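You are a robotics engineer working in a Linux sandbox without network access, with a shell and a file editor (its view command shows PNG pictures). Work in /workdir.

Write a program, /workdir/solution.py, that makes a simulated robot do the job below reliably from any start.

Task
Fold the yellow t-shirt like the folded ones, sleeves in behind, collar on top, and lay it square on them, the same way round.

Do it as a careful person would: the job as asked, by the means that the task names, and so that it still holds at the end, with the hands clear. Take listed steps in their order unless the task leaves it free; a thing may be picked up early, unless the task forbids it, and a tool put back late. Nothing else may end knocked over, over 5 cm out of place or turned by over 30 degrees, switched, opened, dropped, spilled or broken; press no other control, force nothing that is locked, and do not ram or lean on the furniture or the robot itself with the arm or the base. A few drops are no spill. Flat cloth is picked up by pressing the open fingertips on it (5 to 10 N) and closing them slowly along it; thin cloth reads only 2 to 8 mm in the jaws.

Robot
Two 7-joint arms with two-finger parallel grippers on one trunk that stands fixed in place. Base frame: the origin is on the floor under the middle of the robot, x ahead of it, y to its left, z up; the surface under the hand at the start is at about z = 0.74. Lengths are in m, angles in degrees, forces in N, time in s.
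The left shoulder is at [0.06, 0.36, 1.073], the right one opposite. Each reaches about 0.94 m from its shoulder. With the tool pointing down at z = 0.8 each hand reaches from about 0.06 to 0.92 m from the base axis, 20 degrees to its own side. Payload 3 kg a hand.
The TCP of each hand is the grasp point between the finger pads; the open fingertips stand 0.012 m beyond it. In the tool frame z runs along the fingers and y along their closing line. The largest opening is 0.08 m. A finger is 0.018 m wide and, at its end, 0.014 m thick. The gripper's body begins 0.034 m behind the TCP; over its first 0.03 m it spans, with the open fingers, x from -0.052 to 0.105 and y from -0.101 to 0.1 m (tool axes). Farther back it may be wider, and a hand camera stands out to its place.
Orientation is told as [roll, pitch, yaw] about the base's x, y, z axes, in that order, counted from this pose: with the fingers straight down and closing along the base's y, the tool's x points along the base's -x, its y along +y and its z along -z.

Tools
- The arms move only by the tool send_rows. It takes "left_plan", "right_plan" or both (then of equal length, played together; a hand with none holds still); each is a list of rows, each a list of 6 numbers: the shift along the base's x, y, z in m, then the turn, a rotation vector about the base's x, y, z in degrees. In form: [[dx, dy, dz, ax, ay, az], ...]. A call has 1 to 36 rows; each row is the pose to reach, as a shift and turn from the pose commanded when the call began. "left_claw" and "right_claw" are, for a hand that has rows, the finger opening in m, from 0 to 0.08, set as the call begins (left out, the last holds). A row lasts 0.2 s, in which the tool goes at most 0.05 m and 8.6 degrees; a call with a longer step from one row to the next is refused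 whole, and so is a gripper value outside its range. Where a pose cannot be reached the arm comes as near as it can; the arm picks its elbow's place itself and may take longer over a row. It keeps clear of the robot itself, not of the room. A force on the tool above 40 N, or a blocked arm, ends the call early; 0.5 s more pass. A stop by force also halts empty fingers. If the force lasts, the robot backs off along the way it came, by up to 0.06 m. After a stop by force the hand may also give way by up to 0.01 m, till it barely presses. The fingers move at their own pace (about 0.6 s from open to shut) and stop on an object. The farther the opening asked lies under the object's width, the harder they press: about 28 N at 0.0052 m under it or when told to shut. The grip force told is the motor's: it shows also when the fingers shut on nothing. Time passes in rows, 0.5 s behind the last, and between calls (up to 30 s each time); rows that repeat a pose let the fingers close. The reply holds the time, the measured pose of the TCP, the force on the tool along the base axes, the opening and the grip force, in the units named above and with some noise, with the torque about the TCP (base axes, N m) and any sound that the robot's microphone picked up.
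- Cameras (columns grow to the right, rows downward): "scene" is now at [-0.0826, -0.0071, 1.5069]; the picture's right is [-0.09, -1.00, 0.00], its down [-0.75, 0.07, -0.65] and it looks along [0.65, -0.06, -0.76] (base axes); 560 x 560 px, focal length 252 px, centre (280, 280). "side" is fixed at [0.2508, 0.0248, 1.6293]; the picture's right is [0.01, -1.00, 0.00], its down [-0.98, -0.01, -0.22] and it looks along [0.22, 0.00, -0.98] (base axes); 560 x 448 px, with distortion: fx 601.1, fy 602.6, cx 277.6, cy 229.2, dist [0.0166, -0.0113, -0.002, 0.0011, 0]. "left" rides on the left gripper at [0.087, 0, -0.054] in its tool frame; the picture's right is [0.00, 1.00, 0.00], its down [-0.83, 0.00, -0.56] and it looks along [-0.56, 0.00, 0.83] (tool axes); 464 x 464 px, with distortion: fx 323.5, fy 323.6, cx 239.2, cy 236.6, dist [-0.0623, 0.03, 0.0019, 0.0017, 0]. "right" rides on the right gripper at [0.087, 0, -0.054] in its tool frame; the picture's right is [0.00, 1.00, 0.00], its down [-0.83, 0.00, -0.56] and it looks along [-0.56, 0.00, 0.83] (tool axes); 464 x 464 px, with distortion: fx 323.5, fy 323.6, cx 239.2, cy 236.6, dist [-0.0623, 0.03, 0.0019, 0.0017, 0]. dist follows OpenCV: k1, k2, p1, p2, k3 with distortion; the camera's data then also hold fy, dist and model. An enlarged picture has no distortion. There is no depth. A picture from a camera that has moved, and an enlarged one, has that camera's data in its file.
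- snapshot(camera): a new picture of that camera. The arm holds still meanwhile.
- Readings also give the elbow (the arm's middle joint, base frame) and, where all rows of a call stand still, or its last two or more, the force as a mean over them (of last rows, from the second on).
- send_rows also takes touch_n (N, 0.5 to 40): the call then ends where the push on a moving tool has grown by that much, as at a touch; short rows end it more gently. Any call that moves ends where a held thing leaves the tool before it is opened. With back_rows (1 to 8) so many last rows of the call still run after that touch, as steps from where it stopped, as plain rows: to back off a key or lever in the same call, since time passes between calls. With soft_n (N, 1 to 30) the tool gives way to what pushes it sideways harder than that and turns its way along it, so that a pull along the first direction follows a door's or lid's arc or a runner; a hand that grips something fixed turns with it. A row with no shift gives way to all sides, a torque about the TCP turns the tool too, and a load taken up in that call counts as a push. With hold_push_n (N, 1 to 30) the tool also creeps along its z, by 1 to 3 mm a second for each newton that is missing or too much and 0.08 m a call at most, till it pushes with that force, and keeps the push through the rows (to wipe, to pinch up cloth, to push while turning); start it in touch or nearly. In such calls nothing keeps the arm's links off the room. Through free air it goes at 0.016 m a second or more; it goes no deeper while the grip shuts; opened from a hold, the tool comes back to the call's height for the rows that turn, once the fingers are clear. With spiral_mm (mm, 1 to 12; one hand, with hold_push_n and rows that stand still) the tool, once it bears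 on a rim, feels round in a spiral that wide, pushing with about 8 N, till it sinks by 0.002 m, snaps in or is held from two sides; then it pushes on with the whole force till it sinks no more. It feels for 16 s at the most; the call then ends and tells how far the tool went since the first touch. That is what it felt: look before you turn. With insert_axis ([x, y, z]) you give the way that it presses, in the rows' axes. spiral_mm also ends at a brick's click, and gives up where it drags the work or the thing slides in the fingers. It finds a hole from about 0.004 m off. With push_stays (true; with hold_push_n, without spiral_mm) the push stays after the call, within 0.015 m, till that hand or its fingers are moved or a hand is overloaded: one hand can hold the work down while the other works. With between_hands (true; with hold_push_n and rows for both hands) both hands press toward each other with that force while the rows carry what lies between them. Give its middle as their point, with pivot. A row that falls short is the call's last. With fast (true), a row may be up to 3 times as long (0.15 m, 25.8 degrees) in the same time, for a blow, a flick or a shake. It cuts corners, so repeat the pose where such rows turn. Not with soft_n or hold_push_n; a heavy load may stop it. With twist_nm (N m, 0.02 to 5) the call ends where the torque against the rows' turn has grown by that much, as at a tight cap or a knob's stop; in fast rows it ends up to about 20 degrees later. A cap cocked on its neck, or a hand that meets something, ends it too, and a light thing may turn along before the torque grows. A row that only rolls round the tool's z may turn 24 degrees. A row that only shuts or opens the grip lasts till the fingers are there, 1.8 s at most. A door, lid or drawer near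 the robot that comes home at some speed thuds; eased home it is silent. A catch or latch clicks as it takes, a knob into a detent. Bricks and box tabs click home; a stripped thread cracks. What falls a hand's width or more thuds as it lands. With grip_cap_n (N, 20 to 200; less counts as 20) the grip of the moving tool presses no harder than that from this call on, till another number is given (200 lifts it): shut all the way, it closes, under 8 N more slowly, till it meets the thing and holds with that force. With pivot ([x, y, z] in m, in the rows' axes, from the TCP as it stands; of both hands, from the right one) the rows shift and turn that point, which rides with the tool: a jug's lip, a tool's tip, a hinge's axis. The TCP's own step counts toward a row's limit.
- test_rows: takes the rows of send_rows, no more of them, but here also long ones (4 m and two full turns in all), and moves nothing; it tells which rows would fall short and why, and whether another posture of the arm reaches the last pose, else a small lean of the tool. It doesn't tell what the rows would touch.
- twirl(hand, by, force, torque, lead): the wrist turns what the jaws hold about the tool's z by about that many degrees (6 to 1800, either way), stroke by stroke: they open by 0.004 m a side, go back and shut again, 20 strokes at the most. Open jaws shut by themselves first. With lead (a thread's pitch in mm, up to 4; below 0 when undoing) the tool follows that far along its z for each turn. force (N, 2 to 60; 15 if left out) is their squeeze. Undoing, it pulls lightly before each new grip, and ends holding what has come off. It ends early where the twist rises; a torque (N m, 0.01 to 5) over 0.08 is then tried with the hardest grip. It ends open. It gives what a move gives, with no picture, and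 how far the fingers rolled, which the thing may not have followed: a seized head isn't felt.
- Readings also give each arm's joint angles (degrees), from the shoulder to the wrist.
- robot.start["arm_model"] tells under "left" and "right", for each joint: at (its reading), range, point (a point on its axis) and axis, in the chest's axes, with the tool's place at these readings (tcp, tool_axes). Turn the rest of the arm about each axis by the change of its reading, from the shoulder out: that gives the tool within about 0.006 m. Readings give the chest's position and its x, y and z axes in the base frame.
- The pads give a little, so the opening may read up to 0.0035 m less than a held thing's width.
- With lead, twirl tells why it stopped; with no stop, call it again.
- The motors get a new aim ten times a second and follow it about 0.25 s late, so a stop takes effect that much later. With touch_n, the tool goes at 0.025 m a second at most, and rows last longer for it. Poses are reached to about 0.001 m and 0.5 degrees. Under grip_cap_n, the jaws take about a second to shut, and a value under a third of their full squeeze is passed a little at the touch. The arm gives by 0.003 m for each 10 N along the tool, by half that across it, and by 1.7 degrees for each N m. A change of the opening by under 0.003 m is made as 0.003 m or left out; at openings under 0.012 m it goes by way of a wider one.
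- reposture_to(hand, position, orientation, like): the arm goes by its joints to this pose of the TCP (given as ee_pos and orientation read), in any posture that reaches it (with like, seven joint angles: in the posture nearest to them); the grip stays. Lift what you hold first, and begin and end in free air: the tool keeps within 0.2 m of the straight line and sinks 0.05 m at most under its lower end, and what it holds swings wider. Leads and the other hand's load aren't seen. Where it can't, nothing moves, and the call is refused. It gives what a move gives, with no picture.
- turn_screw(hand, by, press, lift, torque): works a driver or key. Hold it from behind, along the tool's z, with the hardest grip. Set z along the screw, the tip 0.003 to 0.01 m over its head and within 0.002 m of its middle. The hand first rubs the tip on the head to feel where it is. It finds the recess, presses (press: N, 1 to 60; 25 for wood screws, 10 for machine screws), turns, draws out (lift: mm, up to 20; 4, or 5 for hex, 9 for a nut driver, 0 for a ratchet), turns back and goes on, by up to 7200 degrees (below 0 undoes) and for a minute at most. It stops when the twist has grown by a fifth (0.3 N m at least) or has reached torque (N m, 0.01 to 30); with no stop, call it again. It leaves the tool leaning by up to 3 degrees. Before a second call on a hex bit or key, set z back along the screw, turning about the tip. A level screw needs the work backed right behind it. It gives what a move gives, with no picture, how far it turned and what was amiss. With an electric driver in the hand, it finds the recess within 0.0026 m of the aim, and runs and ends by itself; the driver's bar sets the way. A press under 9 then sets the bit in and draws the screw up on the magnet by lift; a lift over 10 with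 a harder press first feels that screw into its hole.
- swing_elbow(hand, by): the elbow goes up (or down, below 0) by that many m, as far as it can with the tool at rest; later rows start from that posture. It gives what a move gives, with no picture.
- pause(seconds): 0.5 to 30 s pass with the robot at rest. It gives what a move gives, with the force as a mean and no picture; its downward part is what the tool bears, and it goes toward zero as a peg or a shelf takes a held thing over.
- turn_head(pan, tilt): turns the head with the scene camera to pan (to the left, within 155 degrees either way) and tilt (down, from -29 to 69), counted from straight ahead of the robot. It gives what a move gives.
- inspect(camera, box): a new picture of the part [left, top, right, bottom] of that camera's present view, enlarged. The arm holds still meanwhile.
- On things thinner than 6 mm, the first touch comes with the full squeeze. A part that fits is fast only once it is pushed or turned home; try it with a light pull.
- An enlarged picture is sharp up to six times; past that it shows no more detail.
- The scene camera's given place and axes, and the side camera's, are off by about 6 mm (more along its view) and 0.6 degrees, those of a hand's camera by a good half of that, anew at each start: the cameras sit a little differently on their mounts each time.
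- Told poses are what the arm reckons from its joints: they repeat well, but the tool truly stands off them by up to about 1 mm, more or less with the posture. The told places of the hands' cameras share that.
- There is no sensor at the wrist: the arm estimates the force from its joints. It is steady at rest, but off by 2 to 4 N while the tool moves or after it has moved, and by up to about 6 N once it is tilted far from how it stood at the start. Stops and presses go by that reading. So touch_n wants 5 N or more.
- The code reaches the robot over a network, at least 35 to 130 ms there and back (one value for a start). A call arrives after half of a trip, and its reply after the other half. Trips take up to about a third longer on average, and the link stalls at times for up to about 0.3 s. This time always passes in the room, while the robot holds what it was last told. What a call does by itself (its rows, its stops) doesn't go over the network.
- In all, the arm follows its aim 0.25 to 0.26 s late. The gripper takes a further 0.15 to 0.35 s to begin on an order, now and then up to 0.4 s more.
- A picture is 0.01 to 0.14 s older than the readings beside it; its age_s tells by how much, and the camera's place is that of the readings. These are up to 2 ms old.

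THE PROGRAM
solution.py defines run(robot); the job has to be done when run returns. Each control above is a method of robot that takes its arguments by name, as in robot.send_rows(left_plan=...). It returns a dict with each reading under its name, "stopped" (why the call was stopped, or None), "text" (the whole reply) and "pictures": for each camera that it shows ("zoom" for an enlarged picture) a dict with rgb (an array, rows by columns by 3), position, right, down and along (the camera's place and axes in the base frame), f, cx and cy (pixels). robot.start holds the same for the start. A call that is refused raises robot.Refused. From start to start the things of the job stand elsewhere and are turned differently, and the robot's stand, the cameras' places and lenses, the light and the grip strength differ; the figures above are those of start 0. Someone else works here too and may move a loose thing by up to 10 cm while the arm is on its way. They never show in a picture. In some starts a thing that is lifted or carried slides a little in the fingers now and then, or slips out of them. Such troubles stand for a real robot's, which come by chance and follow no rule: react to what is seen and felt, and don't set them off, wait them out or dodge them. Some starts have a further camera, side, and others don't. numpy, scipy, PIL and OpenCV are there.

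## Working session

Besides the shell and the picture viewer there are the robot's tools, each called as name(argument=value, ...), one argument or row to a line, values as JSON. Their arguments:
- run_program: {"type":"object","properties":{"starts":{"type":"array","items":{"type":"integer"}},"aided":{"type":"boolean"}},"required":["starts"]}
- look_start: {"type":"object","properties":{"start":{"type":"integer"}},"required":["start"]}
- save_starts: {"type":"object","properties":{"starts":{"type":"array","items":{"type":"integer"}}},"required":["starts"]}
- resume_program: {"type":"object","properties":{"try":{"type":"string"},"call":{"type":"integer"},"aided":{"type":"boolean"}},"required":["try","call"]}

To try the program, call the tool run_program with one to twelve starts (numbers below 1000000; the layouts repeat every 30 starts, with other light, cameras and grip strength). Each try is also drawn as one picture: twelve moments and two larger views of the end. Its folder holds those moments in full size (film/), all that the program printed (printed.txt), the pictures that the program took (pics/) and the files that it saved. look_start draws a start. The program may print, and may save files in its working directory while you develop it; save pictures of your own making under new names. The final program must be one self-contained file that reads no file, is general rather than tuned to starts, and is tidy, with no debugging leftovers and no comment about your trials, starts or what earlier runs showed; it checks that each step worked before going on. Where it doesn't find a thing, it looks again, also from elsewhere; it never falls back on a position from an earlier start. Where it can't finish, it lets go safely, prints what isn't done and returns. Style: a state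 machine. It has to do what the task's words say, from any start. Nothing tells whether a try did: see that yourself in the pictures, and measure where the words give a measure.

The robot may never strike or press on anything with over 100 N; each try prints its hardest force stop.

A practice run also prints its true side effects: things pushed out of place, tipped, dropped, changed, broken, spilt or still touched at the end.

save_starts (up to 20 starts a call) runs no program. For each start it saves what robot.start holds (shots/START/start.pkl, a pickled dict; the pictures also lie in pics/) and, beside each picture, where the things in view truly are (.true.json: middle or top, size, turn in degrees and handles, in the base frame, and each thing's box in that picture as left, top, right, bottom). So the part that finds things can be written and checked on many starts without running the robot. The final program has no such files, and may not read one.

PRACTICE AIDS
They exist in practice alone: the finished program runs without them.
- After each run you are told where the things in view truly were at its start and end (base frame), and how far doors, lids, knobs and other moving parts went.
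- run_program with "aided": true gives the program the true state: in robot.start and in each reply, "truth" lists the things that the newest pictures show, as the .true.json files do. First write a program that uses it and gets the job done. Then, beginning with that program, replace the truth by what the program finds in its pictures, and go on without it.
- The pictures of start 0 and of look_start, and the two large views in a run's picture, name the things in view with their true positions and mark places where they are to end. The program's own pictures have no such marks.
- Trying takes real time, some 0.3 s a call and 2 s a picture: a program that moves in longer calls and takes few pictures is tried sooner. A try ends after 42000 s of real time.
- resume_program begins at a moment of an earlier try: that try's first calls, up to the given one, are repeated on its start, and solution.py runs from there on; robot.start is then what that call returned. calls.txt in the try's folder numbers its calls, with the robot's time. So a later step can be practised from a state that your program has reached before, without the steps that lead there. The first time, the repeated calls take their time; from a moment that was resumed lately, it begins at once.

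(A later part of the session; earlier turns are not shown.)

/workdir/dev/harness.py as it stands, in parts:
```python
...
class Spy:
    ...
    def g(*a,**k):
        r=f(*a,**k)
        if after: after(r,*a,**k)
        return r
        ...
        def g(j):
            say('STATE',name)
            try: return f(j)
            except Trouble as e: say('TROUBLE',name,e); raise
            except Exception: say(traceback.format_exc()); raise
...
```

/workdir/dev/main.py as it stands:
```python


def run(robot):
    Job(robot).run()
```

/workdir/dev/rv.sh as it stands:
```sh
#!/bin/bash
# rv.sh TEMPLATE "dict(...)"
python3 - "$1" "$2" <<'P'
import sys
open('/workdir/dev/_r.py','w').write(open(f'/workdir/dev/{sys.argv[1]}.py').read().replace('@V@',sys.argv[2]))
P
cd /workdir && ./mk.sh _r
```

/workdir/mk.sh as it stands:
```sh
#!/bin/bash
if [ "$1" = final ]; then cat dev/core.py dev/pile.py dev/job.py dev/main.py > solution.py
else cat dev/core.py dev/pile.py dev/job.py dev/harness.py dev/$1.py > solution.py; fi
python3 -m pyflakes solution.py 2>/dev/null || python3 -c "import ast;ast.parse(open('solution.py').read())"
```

resume_program(
  try="042_start224",
  call=100,
  aided=true,
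)

```text
start 224: the program ran to its end; ended at 181 s after 16 calls; force stops 0; side effects: feast shirt is still touched; picture: runs/043_start224/film.png
truly, at the start (base frame, m): yellow t-shirt middle [0.489, -0.097, 0.742], its own corners (two of the hem, then the upper outer ends) [[0.25, -0.252, 0.742], [0.266, 0.08, 0.742], [0.616, 0.149, 0.743], [0.592, -0.355, 0.743]], the middle of its top edge [0.692, -0.107, 0.742], 100% lying open; folded white t-shirt middle [0.441, -0.578, 0.771], turned -105.0 degrees; folded red t-shirt middle [0.451, -0.577, 0.75], turned -108.0 degrees
truly, at the end (base frame, m): yellow t-shirt middle [0.499, -0.196, 0.913], its own corners (two of the hem, then the upper outer ends) [[0.465, -0.16, 0.794], [0.469, -0.192, 0.792], [0.539, -0.191, 0.861], [0.516, -0.12, 0.802]], the middle of its top edge [0.539, -0.222, 0.835], 13% lying open
z 0.7636>0.7579 5.0/4 | 5.0/4 | z 0.7630>0.7605 3.6/31 | 3.6/31 | 3.6/31 [238 240 168 231 199] | 3.6/32 [243 245 176 235 202]
```

```bash
cd /workdir && dev/rv.sh r10 "dict(tcp=(0.432,-0.101),yaw=87.5,length=0.23,tilt=6)"
```

```text
(no output)
```

resume_program(
  try="042_start224",
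  call=100,
  aided=true,
)

```text
start 224: the program ran to its end; ended at 170 s after 9 calls; force stops 0; side effects: feast shirt is still touched; picture: runs/044_start224/film.png
truly, at the start (base frame, m): yellow t-shirt middle [0.489, -0.097, 0.742], its own corners (two of the hem, then the upper outer ends) [[0.25, -0.252, 0.742], [0.266, 0.08, 0.742], [0.616, 0.149, 0.743], [0.592, -0.355, 0.743]], the middle of its top edge [0.692, -0.107, 0.742], 100% lying open; folded white t-shirt middle [0.441, -0.578, 0.771], turned -105.0 degrees; folded red t-shirt middle [0.451, -0.577, 0.75], turned -108.0 degrees
truly, at the end (base frame, m): yellow t-shirt middle [0.502, -0.197, 0.912], its own corners (two of the hem, then the upper outer ends) [[0.456, -0.16, 0.798], [0.444, -0.195, 0.792], [0.533, -0.176, 0.852], [0.544, -0.124, 0.806]], the middle of its top edge [0.506, -0.2, 0.829], 13% lying open
z 0.7628>0.7579 5.6/6 | 5.6/5 | 5.3/4 [234 242 172 229 205] | 5.0/4 [237 243 183 229 206]
```

```bash
cd /workdir && dev/rv.sh r10 "dict(tcp=(0.432,-0.101),yaw=87.5,length=0.23,press=10,twice=1)"
```

```text
(no output)
```

resume_program(
  try="042_start224",
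  call=100,
  aided=true,
)

```text
start 224: the program ran to its end; ended at 168 s after 10 calls; force stops 0; side effects: feast shirt is still touched; picture: runs/045_start224/film.png
truly, at the start (base frame, m): yellow t-shirt middle [0.489, -0.097, 0.742], its own corners (two of the hem, then the upper outer ends) [[0.25, -0.252, 0.742], [0.266, 0.08, 0.742], [0.616, 0.149, 0.743], [0.592, -0.355, 0.743]], the middle of its top edge [0.692, -0.107, 0.742], 100% lying open; folded white t-shirt middle [0.441, -0.578, 0.771], turned -105.0 degrees; folded red t-shirt middle [0.451, -0.577, 0.75], turned -108.0 degrees
truly, at the end (base frame, m): yellow t-shirt middle [0.508, -0.204, 0.962], its own corners (two of the hem, then the upper outer ends) [[0.484, -0.179, 0.872], [0.484, -0.218, 0.877], [0.538, -0.195, 0.928], [0.538, -0.123, 0.975]], the middle of its top edge [0.49, -0.197, 0.858], 11% lying open
z 0.7588>0.7601 7.6/24 | 7.6/24 | 7.3/22 [159 154 101  49 175] | 6.7/21 [162 157 106  59 176]
```

```bash
cd /workdir && cat > dev/grip3.py <<'E'
import sys,glob,re,numpy as np
R=[]
for d in sorted(sum((glob.glob(f'runs/{r}_start*') for r in sys.argv[1:]),[])):
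    L=open(d+'/log.txt').read().split('\n')
    try: i=L.index('STATE pick_up'); k=L.index('STATE lay_down')
    except ValueError: continue
    G=[(l,re.search(r't=([\d.]+).*\| r \[\S+,\S+,(\S+)\] .*Fz=(\S+) gap=([\d.]+) g=(\d+)',l)) for l in L[i:k]]; G=[(l,*map(float,m.groups())) for l,m in G if m]
    c=next(n for n,g in enumerate(G) if 'right_=0.0 ' in g[0]); f=max(n for n,g in enumerate(G[:c]) if 'hold_p' not in g[0])
    firm=G[c][4]-(30-G[c][5])/14; last=G[-1][4]-(30-G[-1][5])/14
    R.append((G[f][3],G[c-1][3],G[c-1][3]-G[f][3],G[c-1][2]*1000-752,G[c][2]*1000-752,G[c][3],G[c][1]-G[c-1][1],G[c][4],G[c][5],firm,last,d[5:]))
R.sort(key=lambda r:r[9]); print('free press diff z0 z1 Fend dt gap g firm last')
for r in R[:9]+R[-4:]: print(*[round(x,1) for x in r[:-1]],r[-1])
A=np.array([r[:-1] for r in R],float); print(len(R),A.mean(0).round(1),A.std(0).round(1),sep='\n'); print(np.corrcoef(A.T).round(2)[[9,10]])
E
python3 dev/grip3.py 023 027 031 041 042; grep -E 'hold_p' runs/045_start224/log.txt | cut -c1-140
```

```text
free press diff z0 z1 Fend dt gap g firm last
3.0 3.8 0.8 11.0 6.0 6.1 5.9 5.3 5.0 3.5 3.1 042_start224
1.9 5.8 3.9 11.0 10.0 7.2 2.5 5.3 25.0 4.9 4.4 027_start143
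-0.1 7.2 7.3 9.0 9.0 8.5 5.8 6.3 11.0 4.9 4.5 027_start144
-0.7 6.8 7.5 8.0 8.0 6.3 3.2 6.2 15.0 5.1 4.8 041_start200
1.3 4.5 3.2 10.0 9.0 6.6 3.3 6.5 11.0 5.1 4.8 027_start125
1.6 4.6 3.0 9.0 8.0 7.0 5.8 6.3 15.0 5.2 5.7 031_start175
1.8 5.9 4.1 11.0 11.0 6.8 4.0 6.4 20.0 5.7 4.5 031_start153
-2.7 7.9 10.6 7.0 8.0 7.2 3.0 6.6 18.0 5.7 5.3 023_start126
-0.2 5.8 6.0 6.0 7.0 6.1 2.6 6.1 25.0 5.7 6.2 042_start208
-0.1 5.6 5.7 6.0 6.0 8.1 3.1 8.4 34.0 8.7 5.9 031_start155
0.2 5.8 5.6 8.0 9.0 6.5 2.4 8.4 36.0 8.8 7.8 041_start199
0.0 6.0 6.0 7.0 8.0 6.7 3.1 9.2 25.0 8.8 6.3 041_start209
1.1 5.2 4.1 11.0 10.0 7.2 3.5 9.6 32.0 9.7 6.4 027_start149
60
[ 0.6  5.6  5.1  8.9  8.6  7.   4.2  7.5 18.6  6.7  5.6]
[1.3 1.1 2.1 1.8 1.5 0.6 1.4 0.9 7.1 1.1 0.9]
[[-0.19 -0.    0.11 -0.25 -0.06  0.1  -0.23  0.88  0.53  1.    0.71]
 [-0.03  0.03  0.03 -0.34 -0.15 -0.07 -0.35  0.53  0.55  0.71  1.  ]]
#2 send t=152.9 w=36 hold_p=10 | r [0.432,-0.101,0.76] [0,0,88] Fz=6.2 gap=69.4 g=0 E=[0.24,-0.27,1.32] 
#3 send t=154.9 w=69 hold_p=10 | r [0.433,-0.101,0.759] [1,0,88] Fz=9.9 gap=69.4 g=0 E=[0.25,-0.26,1.32] 
#4 send t=157.8 w=126 hold_p=10 right_=0.0 | r [0.432,-0.101,0.76] [0,0,87] Fz=10.9 gap=7.6 g=24 E=[0.24,-0.26,1.32] 
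```

```bash
cd /workdir; cat mk.sh; wc -l dev/*.py; cat dev/core.py
```

```text
#!/bin/bash
if [ "$1" = final ]; then cat dev/core.py dev/pile.py dev/job.py dev/main.py > solution.py
else cat dev/core.py dev/pile.py dev/job.py dev/harness.py dev/$1.py > solution.py; fi
python3 -m pyflakes solution.py 2>/dev/null || python3 -c "import ast;ast.parse(open('solution.py').read())"
    21 dev/_r.py
   118 dev/act.py
   480 dev/core.py
    16 dev/e1.py
     7 dev/e10.py
     2 dev/e11.py
    26 dev/e12.py
    23 dev/e13.py
    26 dev/e2.py
    12 dev/e3.py
    23 dev/e4.py
    23 dev/e5.py
    29 dev/e6.py
    31 dev/e7.py
     7 dev/e8.py
    14 dev/e9.py
    12 dev/elb.py
    24 dev/fold.py
     1 dev/geo.py
    13 dev/grip.py
    15 dev/grip2.py
    13 dev/grip3.py
    11 dev/hang.py
    82 dev/harness.py
   547 dev/job.py
    79 dev/lib.py
     4 dev/main.py
    63 dev/mock.py
    11 dev/mont.py
    13 dev/pick.py
    96 dev/pile.py
    32 dev/r1.py
    21 dev/r10.py
    18 dev/r2.py
    16 dev/r3.py
    18 dev/r4.py
    20 dev/r5.py
    18 dev/r6.py
    10 dev/r7.py
    10 dev/r8.py
     9 dev/r9.py
     9 dev/seq.py
    16 dev/shots.py
     9 dev/sides.py
     6 dev/sv.py
     9 dev/t1.py
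    17 dev/t10.py
    21 dev/t11.py
    24 dev/t2.py
     8 dev/t3.py
     8 dev/t4.py
    12 dev/t5.py
    12 dev/t6.py
    23 dev/t7.py
    17 dev/t8.py
    17 dev/t9.py
    17 dev/tops.py
    18 dev/util.py
     2 dev/var13.py
  2259 total
"""Fold the yellow t-shirt and lay it square on the pile of folded ones."""

from collections import Counter
from contextlib import suppress

import cv2
import numpy as np
from scipy import ndimage
from scipy.spatial import cKDTree
from scipy.spatial.transform import Rotation

HANDS = ("left", "right")
SIDE = {"left": 1, "right": -1}
PARK = {"left": (0.53, 0.30, 1.03), "right": (0.53, -0.30, 1.03)}
SHOULDER = {"left": (0.06, 0.36), "right": (0.06, -0.36)}
ROOM, REACH = 0.31, 0.79        # nearest and farthest easy place of an upright hand, level from its shoulder
ELBOW_OUT = 0.375               # the left elbow is kept inside this y, for the wall on that side
WRIST = 0.21                    # from the TCP back to the wrist
WORK_X, WORK_Y = (0.15, 1.0), (-0.95, 0.65)
TABLE = 0.74                    # height of the table top
TIP = 0.012                     # the fingertips stand this far beyond the TCP
CLOTH = 0.004                   # top of the flat shirt over the table

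PRESS = 7.0                     # push of the open fingertips on cloth to be pinched, N
PAT = 12.0                      # push that flattens the folded shirt, N
SIDE_BITE = 0.031               # finger openings for a side, a shoulder and the folded shirt
SHOULDER_BITE = 0.034
CARRY_BITE = 0.07
WIDE_OPEN = 0.08
THIN = (0.0009, 0.005)          # what the jaws read on a sound pinch of an edge, and of the folded shirt
THICK = (0.003, 0.016)
GATHERED = 0.022                # of the carried shirt's bite stays taken up in its fold
BOW = 0.02                      # the hanging shirt's lower end bows out this far ahead of the hand
OVERHANG = 0.02                 # the collar is laid this far beyond the hem
TOLERANCE = 0.025               # allowed difference from the pile's size and edges
STICKING_OUT = 0.015            # allowed for anything beyond the folded shirt's rectangle
MOST_ROWS = 33                  # of a path in one call
MOST_VISITS = 8                 # of any one state


class Trouble(Exception):
    """A step did not work."""


# ---------------------------------------------------------------- geometry

def heading(angle):
    return np.array([np.cos(np.radians(angle)), np.sin(np.radians(angle))])


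def bearing(vector):
    return float(np.degrees(np.arctan2(vector[1], vector[0])))


def wrap(angle):
    return (angle + 180.0) % 360.0 - 180.0


class Frame:
    """Axes on the table: u toward a garment's collar, v to the left of that."""

    def __init__(self, origin=(0.0, 0.0), angle=0.0):
        self.origin, self.angle = np.array(origin, float), float(angle)
        self.axes = np.array([heading(angle), heading(angle + 90)])

    def world(self, uv):
        return self.origin + np.asarray(uv, float) @ self.axes

    def local(self, xy):
        return (np.asarray(xy, float) - self.origin) @ self.axes.T

    def moved(self, uv=(0.0, 0.0), turn=0.0):
        return Frame(self.world(uv), self.angle + turn)


def leaning(lean, toward):
    """The turn that swings the fingertips toward a compass direction."""
    return Rotation.from_rotvec(np.radians(lean) * np.append(heading(toward - 90), 0.0))


def pose(xy, z, yaw=0.0, lean=0.0, toward=0.0):
    """TCP pose: turned by yaw, the fingertips leaning toward a compass direction."""
    return np.array([xy[0], xy[1], z], float), leaning(lean, toward) * Rotation.from_euler("z", yaw, degrees=True)


def roomy_pose(xy, z, yaw):
    """A pose of the right hand, whose wrist leans away from the shoulder where it would be cramped."""
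    inward = SHOULDER["right"] - np.asarray(xy)
    return pose(xy, z, yaw, np.degrees(max(0.0, ROOM - np.linalg.norm(inward)) / WRIST), bearing(inward))


def view_pose(xy, z, yaw):
    """The hand pose that puts its camera at this place, looking down past the fingers."""
    return pose(np.asarray(xy) + 0.059 * heading(yaw), z - 0.084, yaw, 23, yaw + 180)


def area_and_middle(outline):
    m = cv2.moments((outline * 1000).astype(np.float32))
    return m["m00"] / 1e6, np.array([m["m10"], m["m01"]]) / m["m00"] / 1000


def hull(outline):
    """The convex hull of an outline, as closely spaced points."""
    corners = cv2.convexHull(outline.astype(np.float32))[:, 0].astype(float)
    return np.vstack([np.linspace(a, b, 2 + int(np.linalg.norm(b - a) / 0.001))
                      for a, b in zip(corners, np.roll(corners, -1, 0))])


def band(points, axis, low, high):
    """The points whose coordinate on this axis lies between two bounds."""
    low, high = sorted((low, high))
    chosen = points[(points[:, axis] >= low) & (points[:, axis] <= high)]
    if len(chosen) < 4:
        raise Trouble("the cloth's outline is not as expected")
    return chosen


def edge(points, axis, sign, low, high):
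    """Place of an outline's edge on one side of an axis, averaged over a stretch of the other."""
    cuts = np.linspace(low, high, max(2, int(abs(high - low) / 0.01) + 1))
    return sign * float(np.median([(sign * band(points, 1 - axis, a, b)[:, axis]).max()
                                   for a, b in zip(cuts, cuts[1:])]))


class Grid:
    """A raster over a level plane, along the axes of a frame."""

    def __init__(self, frame, u_range, v_range, step):
        self.frame, self.step = frame, step
        self.corner = np.array([u_range[0], v_range[0]])
        u, v = np.meshgrid(np.arange(*u_range, step), np.arange(*v_range, step), indexing="ij")
        self.xy = frame.world(np.dstack([u, v]))

    def fill(self, outline):
        cells = (self.frame.local(outline) - self.corner) / self.step
        mask = np.zeros(self.xy.shape[:2], np.uint8)
        cv2.fillPoly(mask, [np.round(cells[:, ::-1] * 16).astype(np.int32)], 1, shift=4)
        return mask > 0

    def outline(self, mask):
        contours, _ = cv2.findContours(mask.astype(np.uint8), cv2.RETR_EXTERNAL, cv2.CHAIN_APPROX_NONE)
        cells = max(contours, key=cv2.contourArea)[:, 0, ::-1]
        return self.frame.world(self.corner + cells * self.step)


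def overlap(first, second):
    """Shared part of the area that two outlines cover."""
    both = np.vstack([first, second])
    low, high = both.min(0) - 0.01, both.max(0) + 0.01
    grid = Grid(Frame(), (low[0], high[0]), (low[1], high[1]), 0.004)
    a, b = grid.fill(first), grid.fill(second)
    return (a & b).sum() / max((a | b).sum(), 1)


def snap_to(points, outline, frame):
    """Refine a frame so that model points given in it lie on an outline."""
    tree = cKDTree(outline)
    for reach in np.geomspace(0.03, 0.004, 40):
        placed = frame.world(points)
        distance, index = tree.query(placed)
        weight = 1 / (1 + (distance / reach) ** 2) ** 2
        mean_model = np.average(points, 0, weight)
        mean_seen = np.average(outline[index], 0, weight)
        a, b = (points - mean_model) * weight[:, None], outline[index] - mean_seen
        angle = bearing([(a * b).sum(), (a[:, 0] * b[:, 1] - a[:, 1] * b[:, 0]).sum()])
        frame = Frame(mean_seen, angle).moved(-mean_model)
    return frame


def lay_over(model, outline, angles):
    """The frame, among these angles, in which a model outline best covers a seen one."""
    middle_model, middle_seen = area_and_middle(model)[1], area_and_middle(outline)[1]
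    frames = [Frame(middle_seen, angle).moved(-middle_model) for angle in angles]
    return max(frames, key=lambda frame: overlap(frame.world(model), outline))


# ---------------------------------------------------------------- pictures

def project(picture, points):
    offset = np.asarray(points, float) - picture["position"]
    depth = np.maximum(offset @ picture["along"], 1e-3)
    x, y = offset @ picture["right"] / depth, offset @ picture["down"] / depth
    if picture.get("dist") is not None:
        k1, k2, p1, p2, k3 = picture["dist"]
        x, y = np.clip(x, -1.5, 1.5), np.clip(y, -1.5, 1.5)
        r = x * x + y * y
        gain = 1 + r * (k1 + r * (k2 + r * k3))
        x, y = (x * gain + 2 * p1 * x * y + p2 * (r + 2 * x * x),
                y * gain + p1 * (r + 2 * y * y) + 2 * p2 * x * y)
    return picture["cx"] + picture["f"] * x, picture["cy"] + picture.get("fy", picture["f"]) * y


def top_view(picture, grid, z):
    """The picture redrawn on a grid at height z, and where it shows that plane."""
    col, row = project(picture, np.dstack([grid.xy, np.full(grid.xy.shape[:2], z)]))
    rows, cols = picture["rgb"].shape[:2]
    seen = (col >= 1) & (col < cols - 2) & (row >= 1) & (row < picture.get("last_row", rows - 2))
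    smooth = cv2.GaussianBlur(picture["rgb"].astype(np.float32), (0, 0), 0.8)
    col, row = (np.clip(a, -2, 4000).astype(np.float32) for a in (col, row))
    return cv2.remap(smooth, col, row, cv2.INTER_LINEAR), seen


def yellowness(rgb):
    return (np.minimum(rgb[..., 0], rgb[..., 1]) - rgb[..., 2]) / (rgb[..., :2].max(-1) + 2)


def blue_share(rgb):
    return (rgb[..., 2] + 0.5) / (rgb.sum(-1) + 2)


def yellow_mask(rgb, seen):
    """Where the yellow cloth is; the limit lies between its own hue and the wood's."""
    hue = yellowness(rgb)
    sure = seen & (hue > 0.36)
    if sure.sum() < 50:
        return np.zeros_like(seen)
    cloth = np.median(hue[sure])
    around = seen & (hue < cloth - 0.13) & (hue > 0.05)
    wood = np.median(hue[around]) if around.sum() > 50 else cloth - 0.22
    return ndimage.binary_opening(seen & (hue > 0.58 * cloth + 0.42 * wood), iterations=2)


def largest(mask):
    labels, count = ndimage.label(mask)
    if count == 0:
        return mask
    return ndimage.binary_fill_holes(labels == 1 + np.argmax(np.bincount(labels.ravel())[1:]))


def yellow_outline(picture, z, step=0.002):
    """Outline of the shirt in the base frame, or None where it is not wholly in view."""
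    grid = Grid(Frame(), WORK_X, WORK_Y, step)
    rgb, seen = top_view(picture, grid, z)
    mask = largest(ndimage.binary_closing(yellow_mask(rgb, seen), iterations=2))
    if mask.sum() * step ** 2 < 0.015 or (ndimage.binary_dilation(mask, iterations=2) & ~seen).any():
        return None
    return grid.outline(mask)


def fingertip_pixel(picture, gap):
    """The pixel midway between the near edges of the two fingertips, or None."""
    rgb = cv2.GaussianBlur(picture["rgb"].astype(np.float32), (0, 0), 1.2)
    reach = picture["f"] * (gap / 2 + 0.022) / 0.098
    top, left = int(picture["cy"] + 0.17 * picture["f"]), int(picture["cx"] - reach)
    part = rgb[top:top + int(0.23 * picture["f"]), max(left, 0):int(picture["cx"] + reach)]
    share = blue_share(part)
    behind, fingers = np.percentile(share[:6], 90), np.percentile(share[-12:], 85)
    if fingers - behind < 0.035:
        return None
    labels, count = ndimage.label(ndimage.binary_opening(share > (behind + fingers) / 2, iterations=2))
    tips = []
    for label in 1 + np.argsort(np.bincount(labels.ravel())[1:])[::-1][:2]:
        rows, cols = np.nonzero(labels == label)
        tip = np.percentile(rows, 2)
        tips.append((cols[(rows > tip + 3) & (rows < tip + 14)].mean() if len(rows) > 500 else np.nan, tip))
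    if count < 2 or np.isnan(tips).any():
        return None
    apart = abs(tips[0][0] - tips[1][0]) * 0.098 / picture["f"]
    if abs(tips[0][1] - tips[1][1]) > 5 or abs(apart - gap - 0.013) > 0.007:
        return None
    return np.mean(tips, 0) + [max(left, 0), top]


def shift_between(outline, picture, xy, z, folded):
    """How far the cloth around a point lies off an outline, and how well the two then agree.

    A folded shirt shows its print, so it is taken as the convex hull of its yellow parts.
    """
    step, reach, half = 0.001, 0.045, 0.115 if folded else 0.075
    near = Grid(Frame(xy), (-half, half), (-half, half), step)
    wide = Grid(Frame(xy), (-half - reach, half + reach), (-half - reach, half + reach), step)
    rgb, seen = top_view(picture, near, z)
    cloth = yellow_mask(rgb, seen)
    if folded and cloth.any():
        cloth = near.fill(hull(near.xy[cloth]))
    seen &= cloth | ~ndimage.binary_dilation(yellowness(rgb) < 0.04, iterations=6)
    shown = np.where(cloth, 1.0, -1.0) * seen
    expected = np.where(wide.fill(outline), 1.0, -1.0)
    score = cv2.matchTemplate(expected.astype(np.float32), shown.astype(np.float32), cv2.TM_CCORR)
    score /= max(seen.sum(), 1)
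    shifts = reach - step * np.moveaxis(np.indices(score.shape), 0, -1)
    best = np.unravel_index(np.argmax(score - 10 * (shifts ** 2).sum(-1)), score.shape)
    return shifts[best], (1 + float(score[best])) / 2


def track(before, frame, after, z):
    """Where the folded shirt that one picture shows at a frame lies in a later one.

    Only edges and print are compared, so that an arm or a shadow over a part of it does not count.
    """
    def detail(picture, turn, half):
        light = np.log(top_view(picture, Grid(frame.moved(turn=-turn), *zip(-half, half), step), z)[0] + 10)
        return cv2.GaussianBlur(light, (0, 0), 1.5) - cv2.GaussianBlur(light, (0, 0), 4)

    step, reach, half = 0.002, 0.12, np.array([0.13, 0.11])
    scene = detail(after, 0, half + reach)
    scores = {turn: cv2.matchTemplate(scene, detail(before, turn, half), cv2.TM_CCOEFF_NORMED)
              for turn in range(-36, 37, 2)}
    turn = max(scores, key=lambda turn: scores[turn].max())
    _, best, _, cell = cv2.minMaxLoc(scores[turn])
    unmoved = scores[0][round(reach / step), round(reach / step)]
    return frame.moved(step * np.array(cell[::-1]) - reach, turn) if best > max(0.3, 2 * unmoved) else frame


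# ---------------------------------------------------------------- the robot

class Rig:
    """The robot's arms and cameras, in base-frame poses."""

    def __init__(self, robot):
        self.robot, self.now = robot, robot.start
        self.upright = {hand: list(robot.start[hand + "_joint angles"]) for hand in HANDS}
        self.lens_shifts = {hand: [] for hand in HANDS}
        self.head = None

    def place(self, hand):
        return np.array(self.now[hand + "_ee_pos"], float)

    def turn(self, hand):
        return Rotation.from_euler("xyz", self.now[hand + "_orientation"], degrees=True)

    def gap(self, hand):
        return self.now[hand + "_finger_gap"]

    def holds(self, hand):
        return THIN[0] < self.gap(hand) < THICK[1]

    def raised(self, hand, by, ahead=0.0):
        return self.place(hand) + [ahead, 0, by], self.turn(hand)

    def steps(self, paths, stride, swing):
        """Cut paths of equally many poses into rows that the hands play together."""
        at = {hand: (self.place(hand), self.turn(hand)) for hand in paths}
        steps = []
        for goals in zip(*paths.values()):
            legs = {hand: (goal[0] - at[hand][0], (goal[1] * at[hand][1].inv()).as_rotvec())
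                    for hand, goal in zip(paths, goals)}
            count = int(np.ceil(max(max(np.linalg.norm(shift) / stride, np.degrees(np.linalg.norm(turn)) / swing, 1)
                                    for shift, turn in legs.values())))
            steps += [{hand: (at[hand][0] + shift * part, Rotation.from_rotvec(turn * part) * at[hand][1])
                       for hand, (shift, turn) in legs.items()} for part in np.arange(1, count + 1) / count]
            at = dict(zip(paths, goals))
        return steps

    def plans(self, steps):
        return {hand + "_plan": [[*map(float, step[hand][0] - self.place(hand)),
                                  *map(float, (step[hand][1] * self.turn(hand).inv()).as_rotvec(degrees=True))]
                                 for step in steps] for hand in steps[0]}

    def follow(self, paths, stride=0.045, claws=None, within=0.008, per_call=MOST_ROWS):
        """Move along paths; tells whether the hands got to their ends.

        With few rows in a call, an arm that gets cramped does not swing its elbow out beforehand.
        """
        steps = self.steps(paths, stride, 7.5)
        extra = {hand + "_claw": float(gap) for hand, gap in (claws or {}).items()}
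        for first in range(0, len(steps), per_call):
            goals = {hand: [step[hand] for step in steps[first:first + per_call]] for hand in paths}
            part = self.steps(goals, 0.048, 8.2)
            self.now = self.robot.send_rows(**self.plans(part), **extra)
            extra, stopped = {}, self.now["stopped"]
            if "left" in paths and self.now["left_elbow"][1] > ELBOW_OUT:
                self.raise_left_elbow()
            if stopped or any(np.linalg.norm(self.place(hand) - part[-1][hand][0]) > within for hand in paths):
                return False
        return True

    def raise_left_elbow(self):
        with suppress(self.robot.Refused):
            self.now = self.robot.swing_elbow(hand="left", by=0.08)

    def go(self, goals, stride=0.045, claws=None):
        if not self.follow({hand: [goal] for hand, goal in goals.items()}, stride, claws):
            raise Trouble("a hand did not get where it was sent")

    def stay(self, hands, rows, claw=None, **options):
        for hand in hands:
            options[hand + "_plan"] = [[0.0] * 6] * rows
            if claw is not None:
                options[hand + "_claw"] = float(claw)
        self.now = self.robot.send_rows(**options)

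    def travel(self, hand, goal):
        """Take an empty hand to a pose in free air, with its elbow upright."""
        try:
            self.now = self.robot.reposture_to(hand=hand, position=goal[0].tolist(), like=self.upright[hand],
                                               orientation=goal[1].as_euler("xyz", degrees=True).tolist())
        except self.robot.Refused:
            self.follow({hand: [goal]})

    def park(self):
        """Hands up and apart, so that the head camera sees the table; one that is hindered tries again."""
        for hand in 2 * HANDS:
            if np.linalg.norm(self.place(hand) - PARK[hand]) > 0.01 or self.turn(hand).magnitude() > 0.05:
                self.travel(hand, pose(PARK[hand][:2], PARK[hand][2]))

    def look_down(self, xy, z, yaw):
        """The right hand's picture of the table from a place above it."""
        self.travel("right", view_pose(xy, z, yaw))
        return self.hand_picture("right", calibrate=True)

    def hand_picture(self, hand, calibrate=False):
        """A hand camera's picture, its place corrected by where it shows the fingertips."""
        picture = dict(self.robot.snapshot(camera=hand)["pictures"][hand])
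        for key in ("position", "right", "down", "along"):
            picture[key] = np.array(picture[key], float)
        tips = self.place(hand) + self.turn(hand).apply([-0.009, 0.0, -TIP])
        expected = np.array(project(picture, tips))
        found = fingertip_pixel(picture, self.gap(hand)) if calibrate else None
        if found is not None:
            self.lens_shifts[hand].append((expected - found) * ((tips - picture["position"]) @ picture["along"])
                                          / picture["f"])
        if self.lens_shifts[hand]:
            right, down = np.median(self.lens_shifts[hand], 0)
            picture["position"] = picture["position"] + right * picture["right"] + down * picture["down"]
        picture["last_row"] = expected[1] - 24
        return picture

    def head_picture(self, pan=None):
        """The head camera's picture, after a turn of the head where a pan is given."""
        if pan is not None:
            self.now = self.robot.turn_head(pan=pan, tilt=52)
        self.head = self.robot.snapshot(camera="scene")["pictures"]["scene"]
        return self.head

    def head_zoom(self, around):
        """The head camera's picture, enlarged on an outline and its surroundings."""
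        col, row = project(self.head, np.c_[around, np.full(len(around), TABLE)])
        half = max(np.ptp(col), np.ptp(row)) / 2 + 0.14 * self.head["f"]
        middle = np.array([col.min() + col.max(), row.min() + row.max()]) / 2
        size = np.array(self.head["rgb"].shape[1::-1])
        box = [*np.maximum(middle - half, 0), *np.minimum(middle + half, size)]
        return self.robot.inspect(camera="scene", box=[int(value) for value in box])["pictures"]["zoom"]


# ---------------------------------------------------------------- the shirt

class Shirt:
    """The open shirt's outline and measures, in a frame at the middle of its hem."""

    def __init__(self, outline):
        middle = area_and_middle(outline)[1]

        def symmetry(angle):
            frame = Frame(middle, angle)
            return overlap(outline, frame.world(frame.local(outline) * [1, -1]))

        angle = max(np.arange(-90, 90, 4.0), key=symmetry)
        angle = max(angle + np.arange(-3, 3.1, 0.5), key=symmetry)
        self.symmetry = symmetry(angle)
        points = Frame(middle, angle).local(outline)
        sleeves_ahead = points[np.argmax(np.abs(points[:, 1])), 0] > 0
        frame = Frame(middle, angle if sleeves_ahead else wrap(angle + 180))
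        self.frame = frame.moved((edge(frame.local(outline), 0, -1, -0.08, 0.08), 0))
        self.points = points = self.frame.local(outline)
        self.length = points[:, 0].max()
        self.body = {side: edge(points, 1, side, 0.02, 0.08) for side in (1, -1)}
        self.cuff, self.seam = {}, {}
        for side in (1, -1):
            tip = points[np.argmax(side * points[:, 1])]
            top = band(points[points[:, 0] > tip[0]], 1, tip[1] - side * 0.012, tip[1] - side * 0.08)
            line = np.polyfit(top[:, 1], top[:, 0], 1)
            self.cuff[side] = np.array([np.polyval(line, tip[1]), tip[1]])
            self.seam[side] = heading(bearing([-side * line[0], -side]))

    def is_open(self):
        return (self.symmetry > 0.93 and all(side * (self.cuff[side][1] - self.body[side]) > 0.04
                                             and self.seam[side][0] > 0.1 for side in (1, -1)))

    def silhouette(self, folds):
        """The outline with the sides folded in along the lines v = folds[side]."""
        return np.c_[self.points[:, 0], np.clip(self.points[:, 1], folds.get(-1, -1), folds.get(1, 1))]

    def locate(self, outline, folds):
        """Find the shirt's frame again in a new outline; tells how well the outline fits."""
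        model = self.silhouette(folds)
        frame = lay_over(model, outline, self.frame.angle + np.arange(-45, 46, 3))
        free = (self.points[:, 1] > folds.get(-1, -1) + 0.03) & (self.points[:, 1] < folds.get(1, 1) - 0.03)
        self.frame = snap_to(self.points[free], outline, frame)
        return overlap(self.frame.world(model), outline)
```

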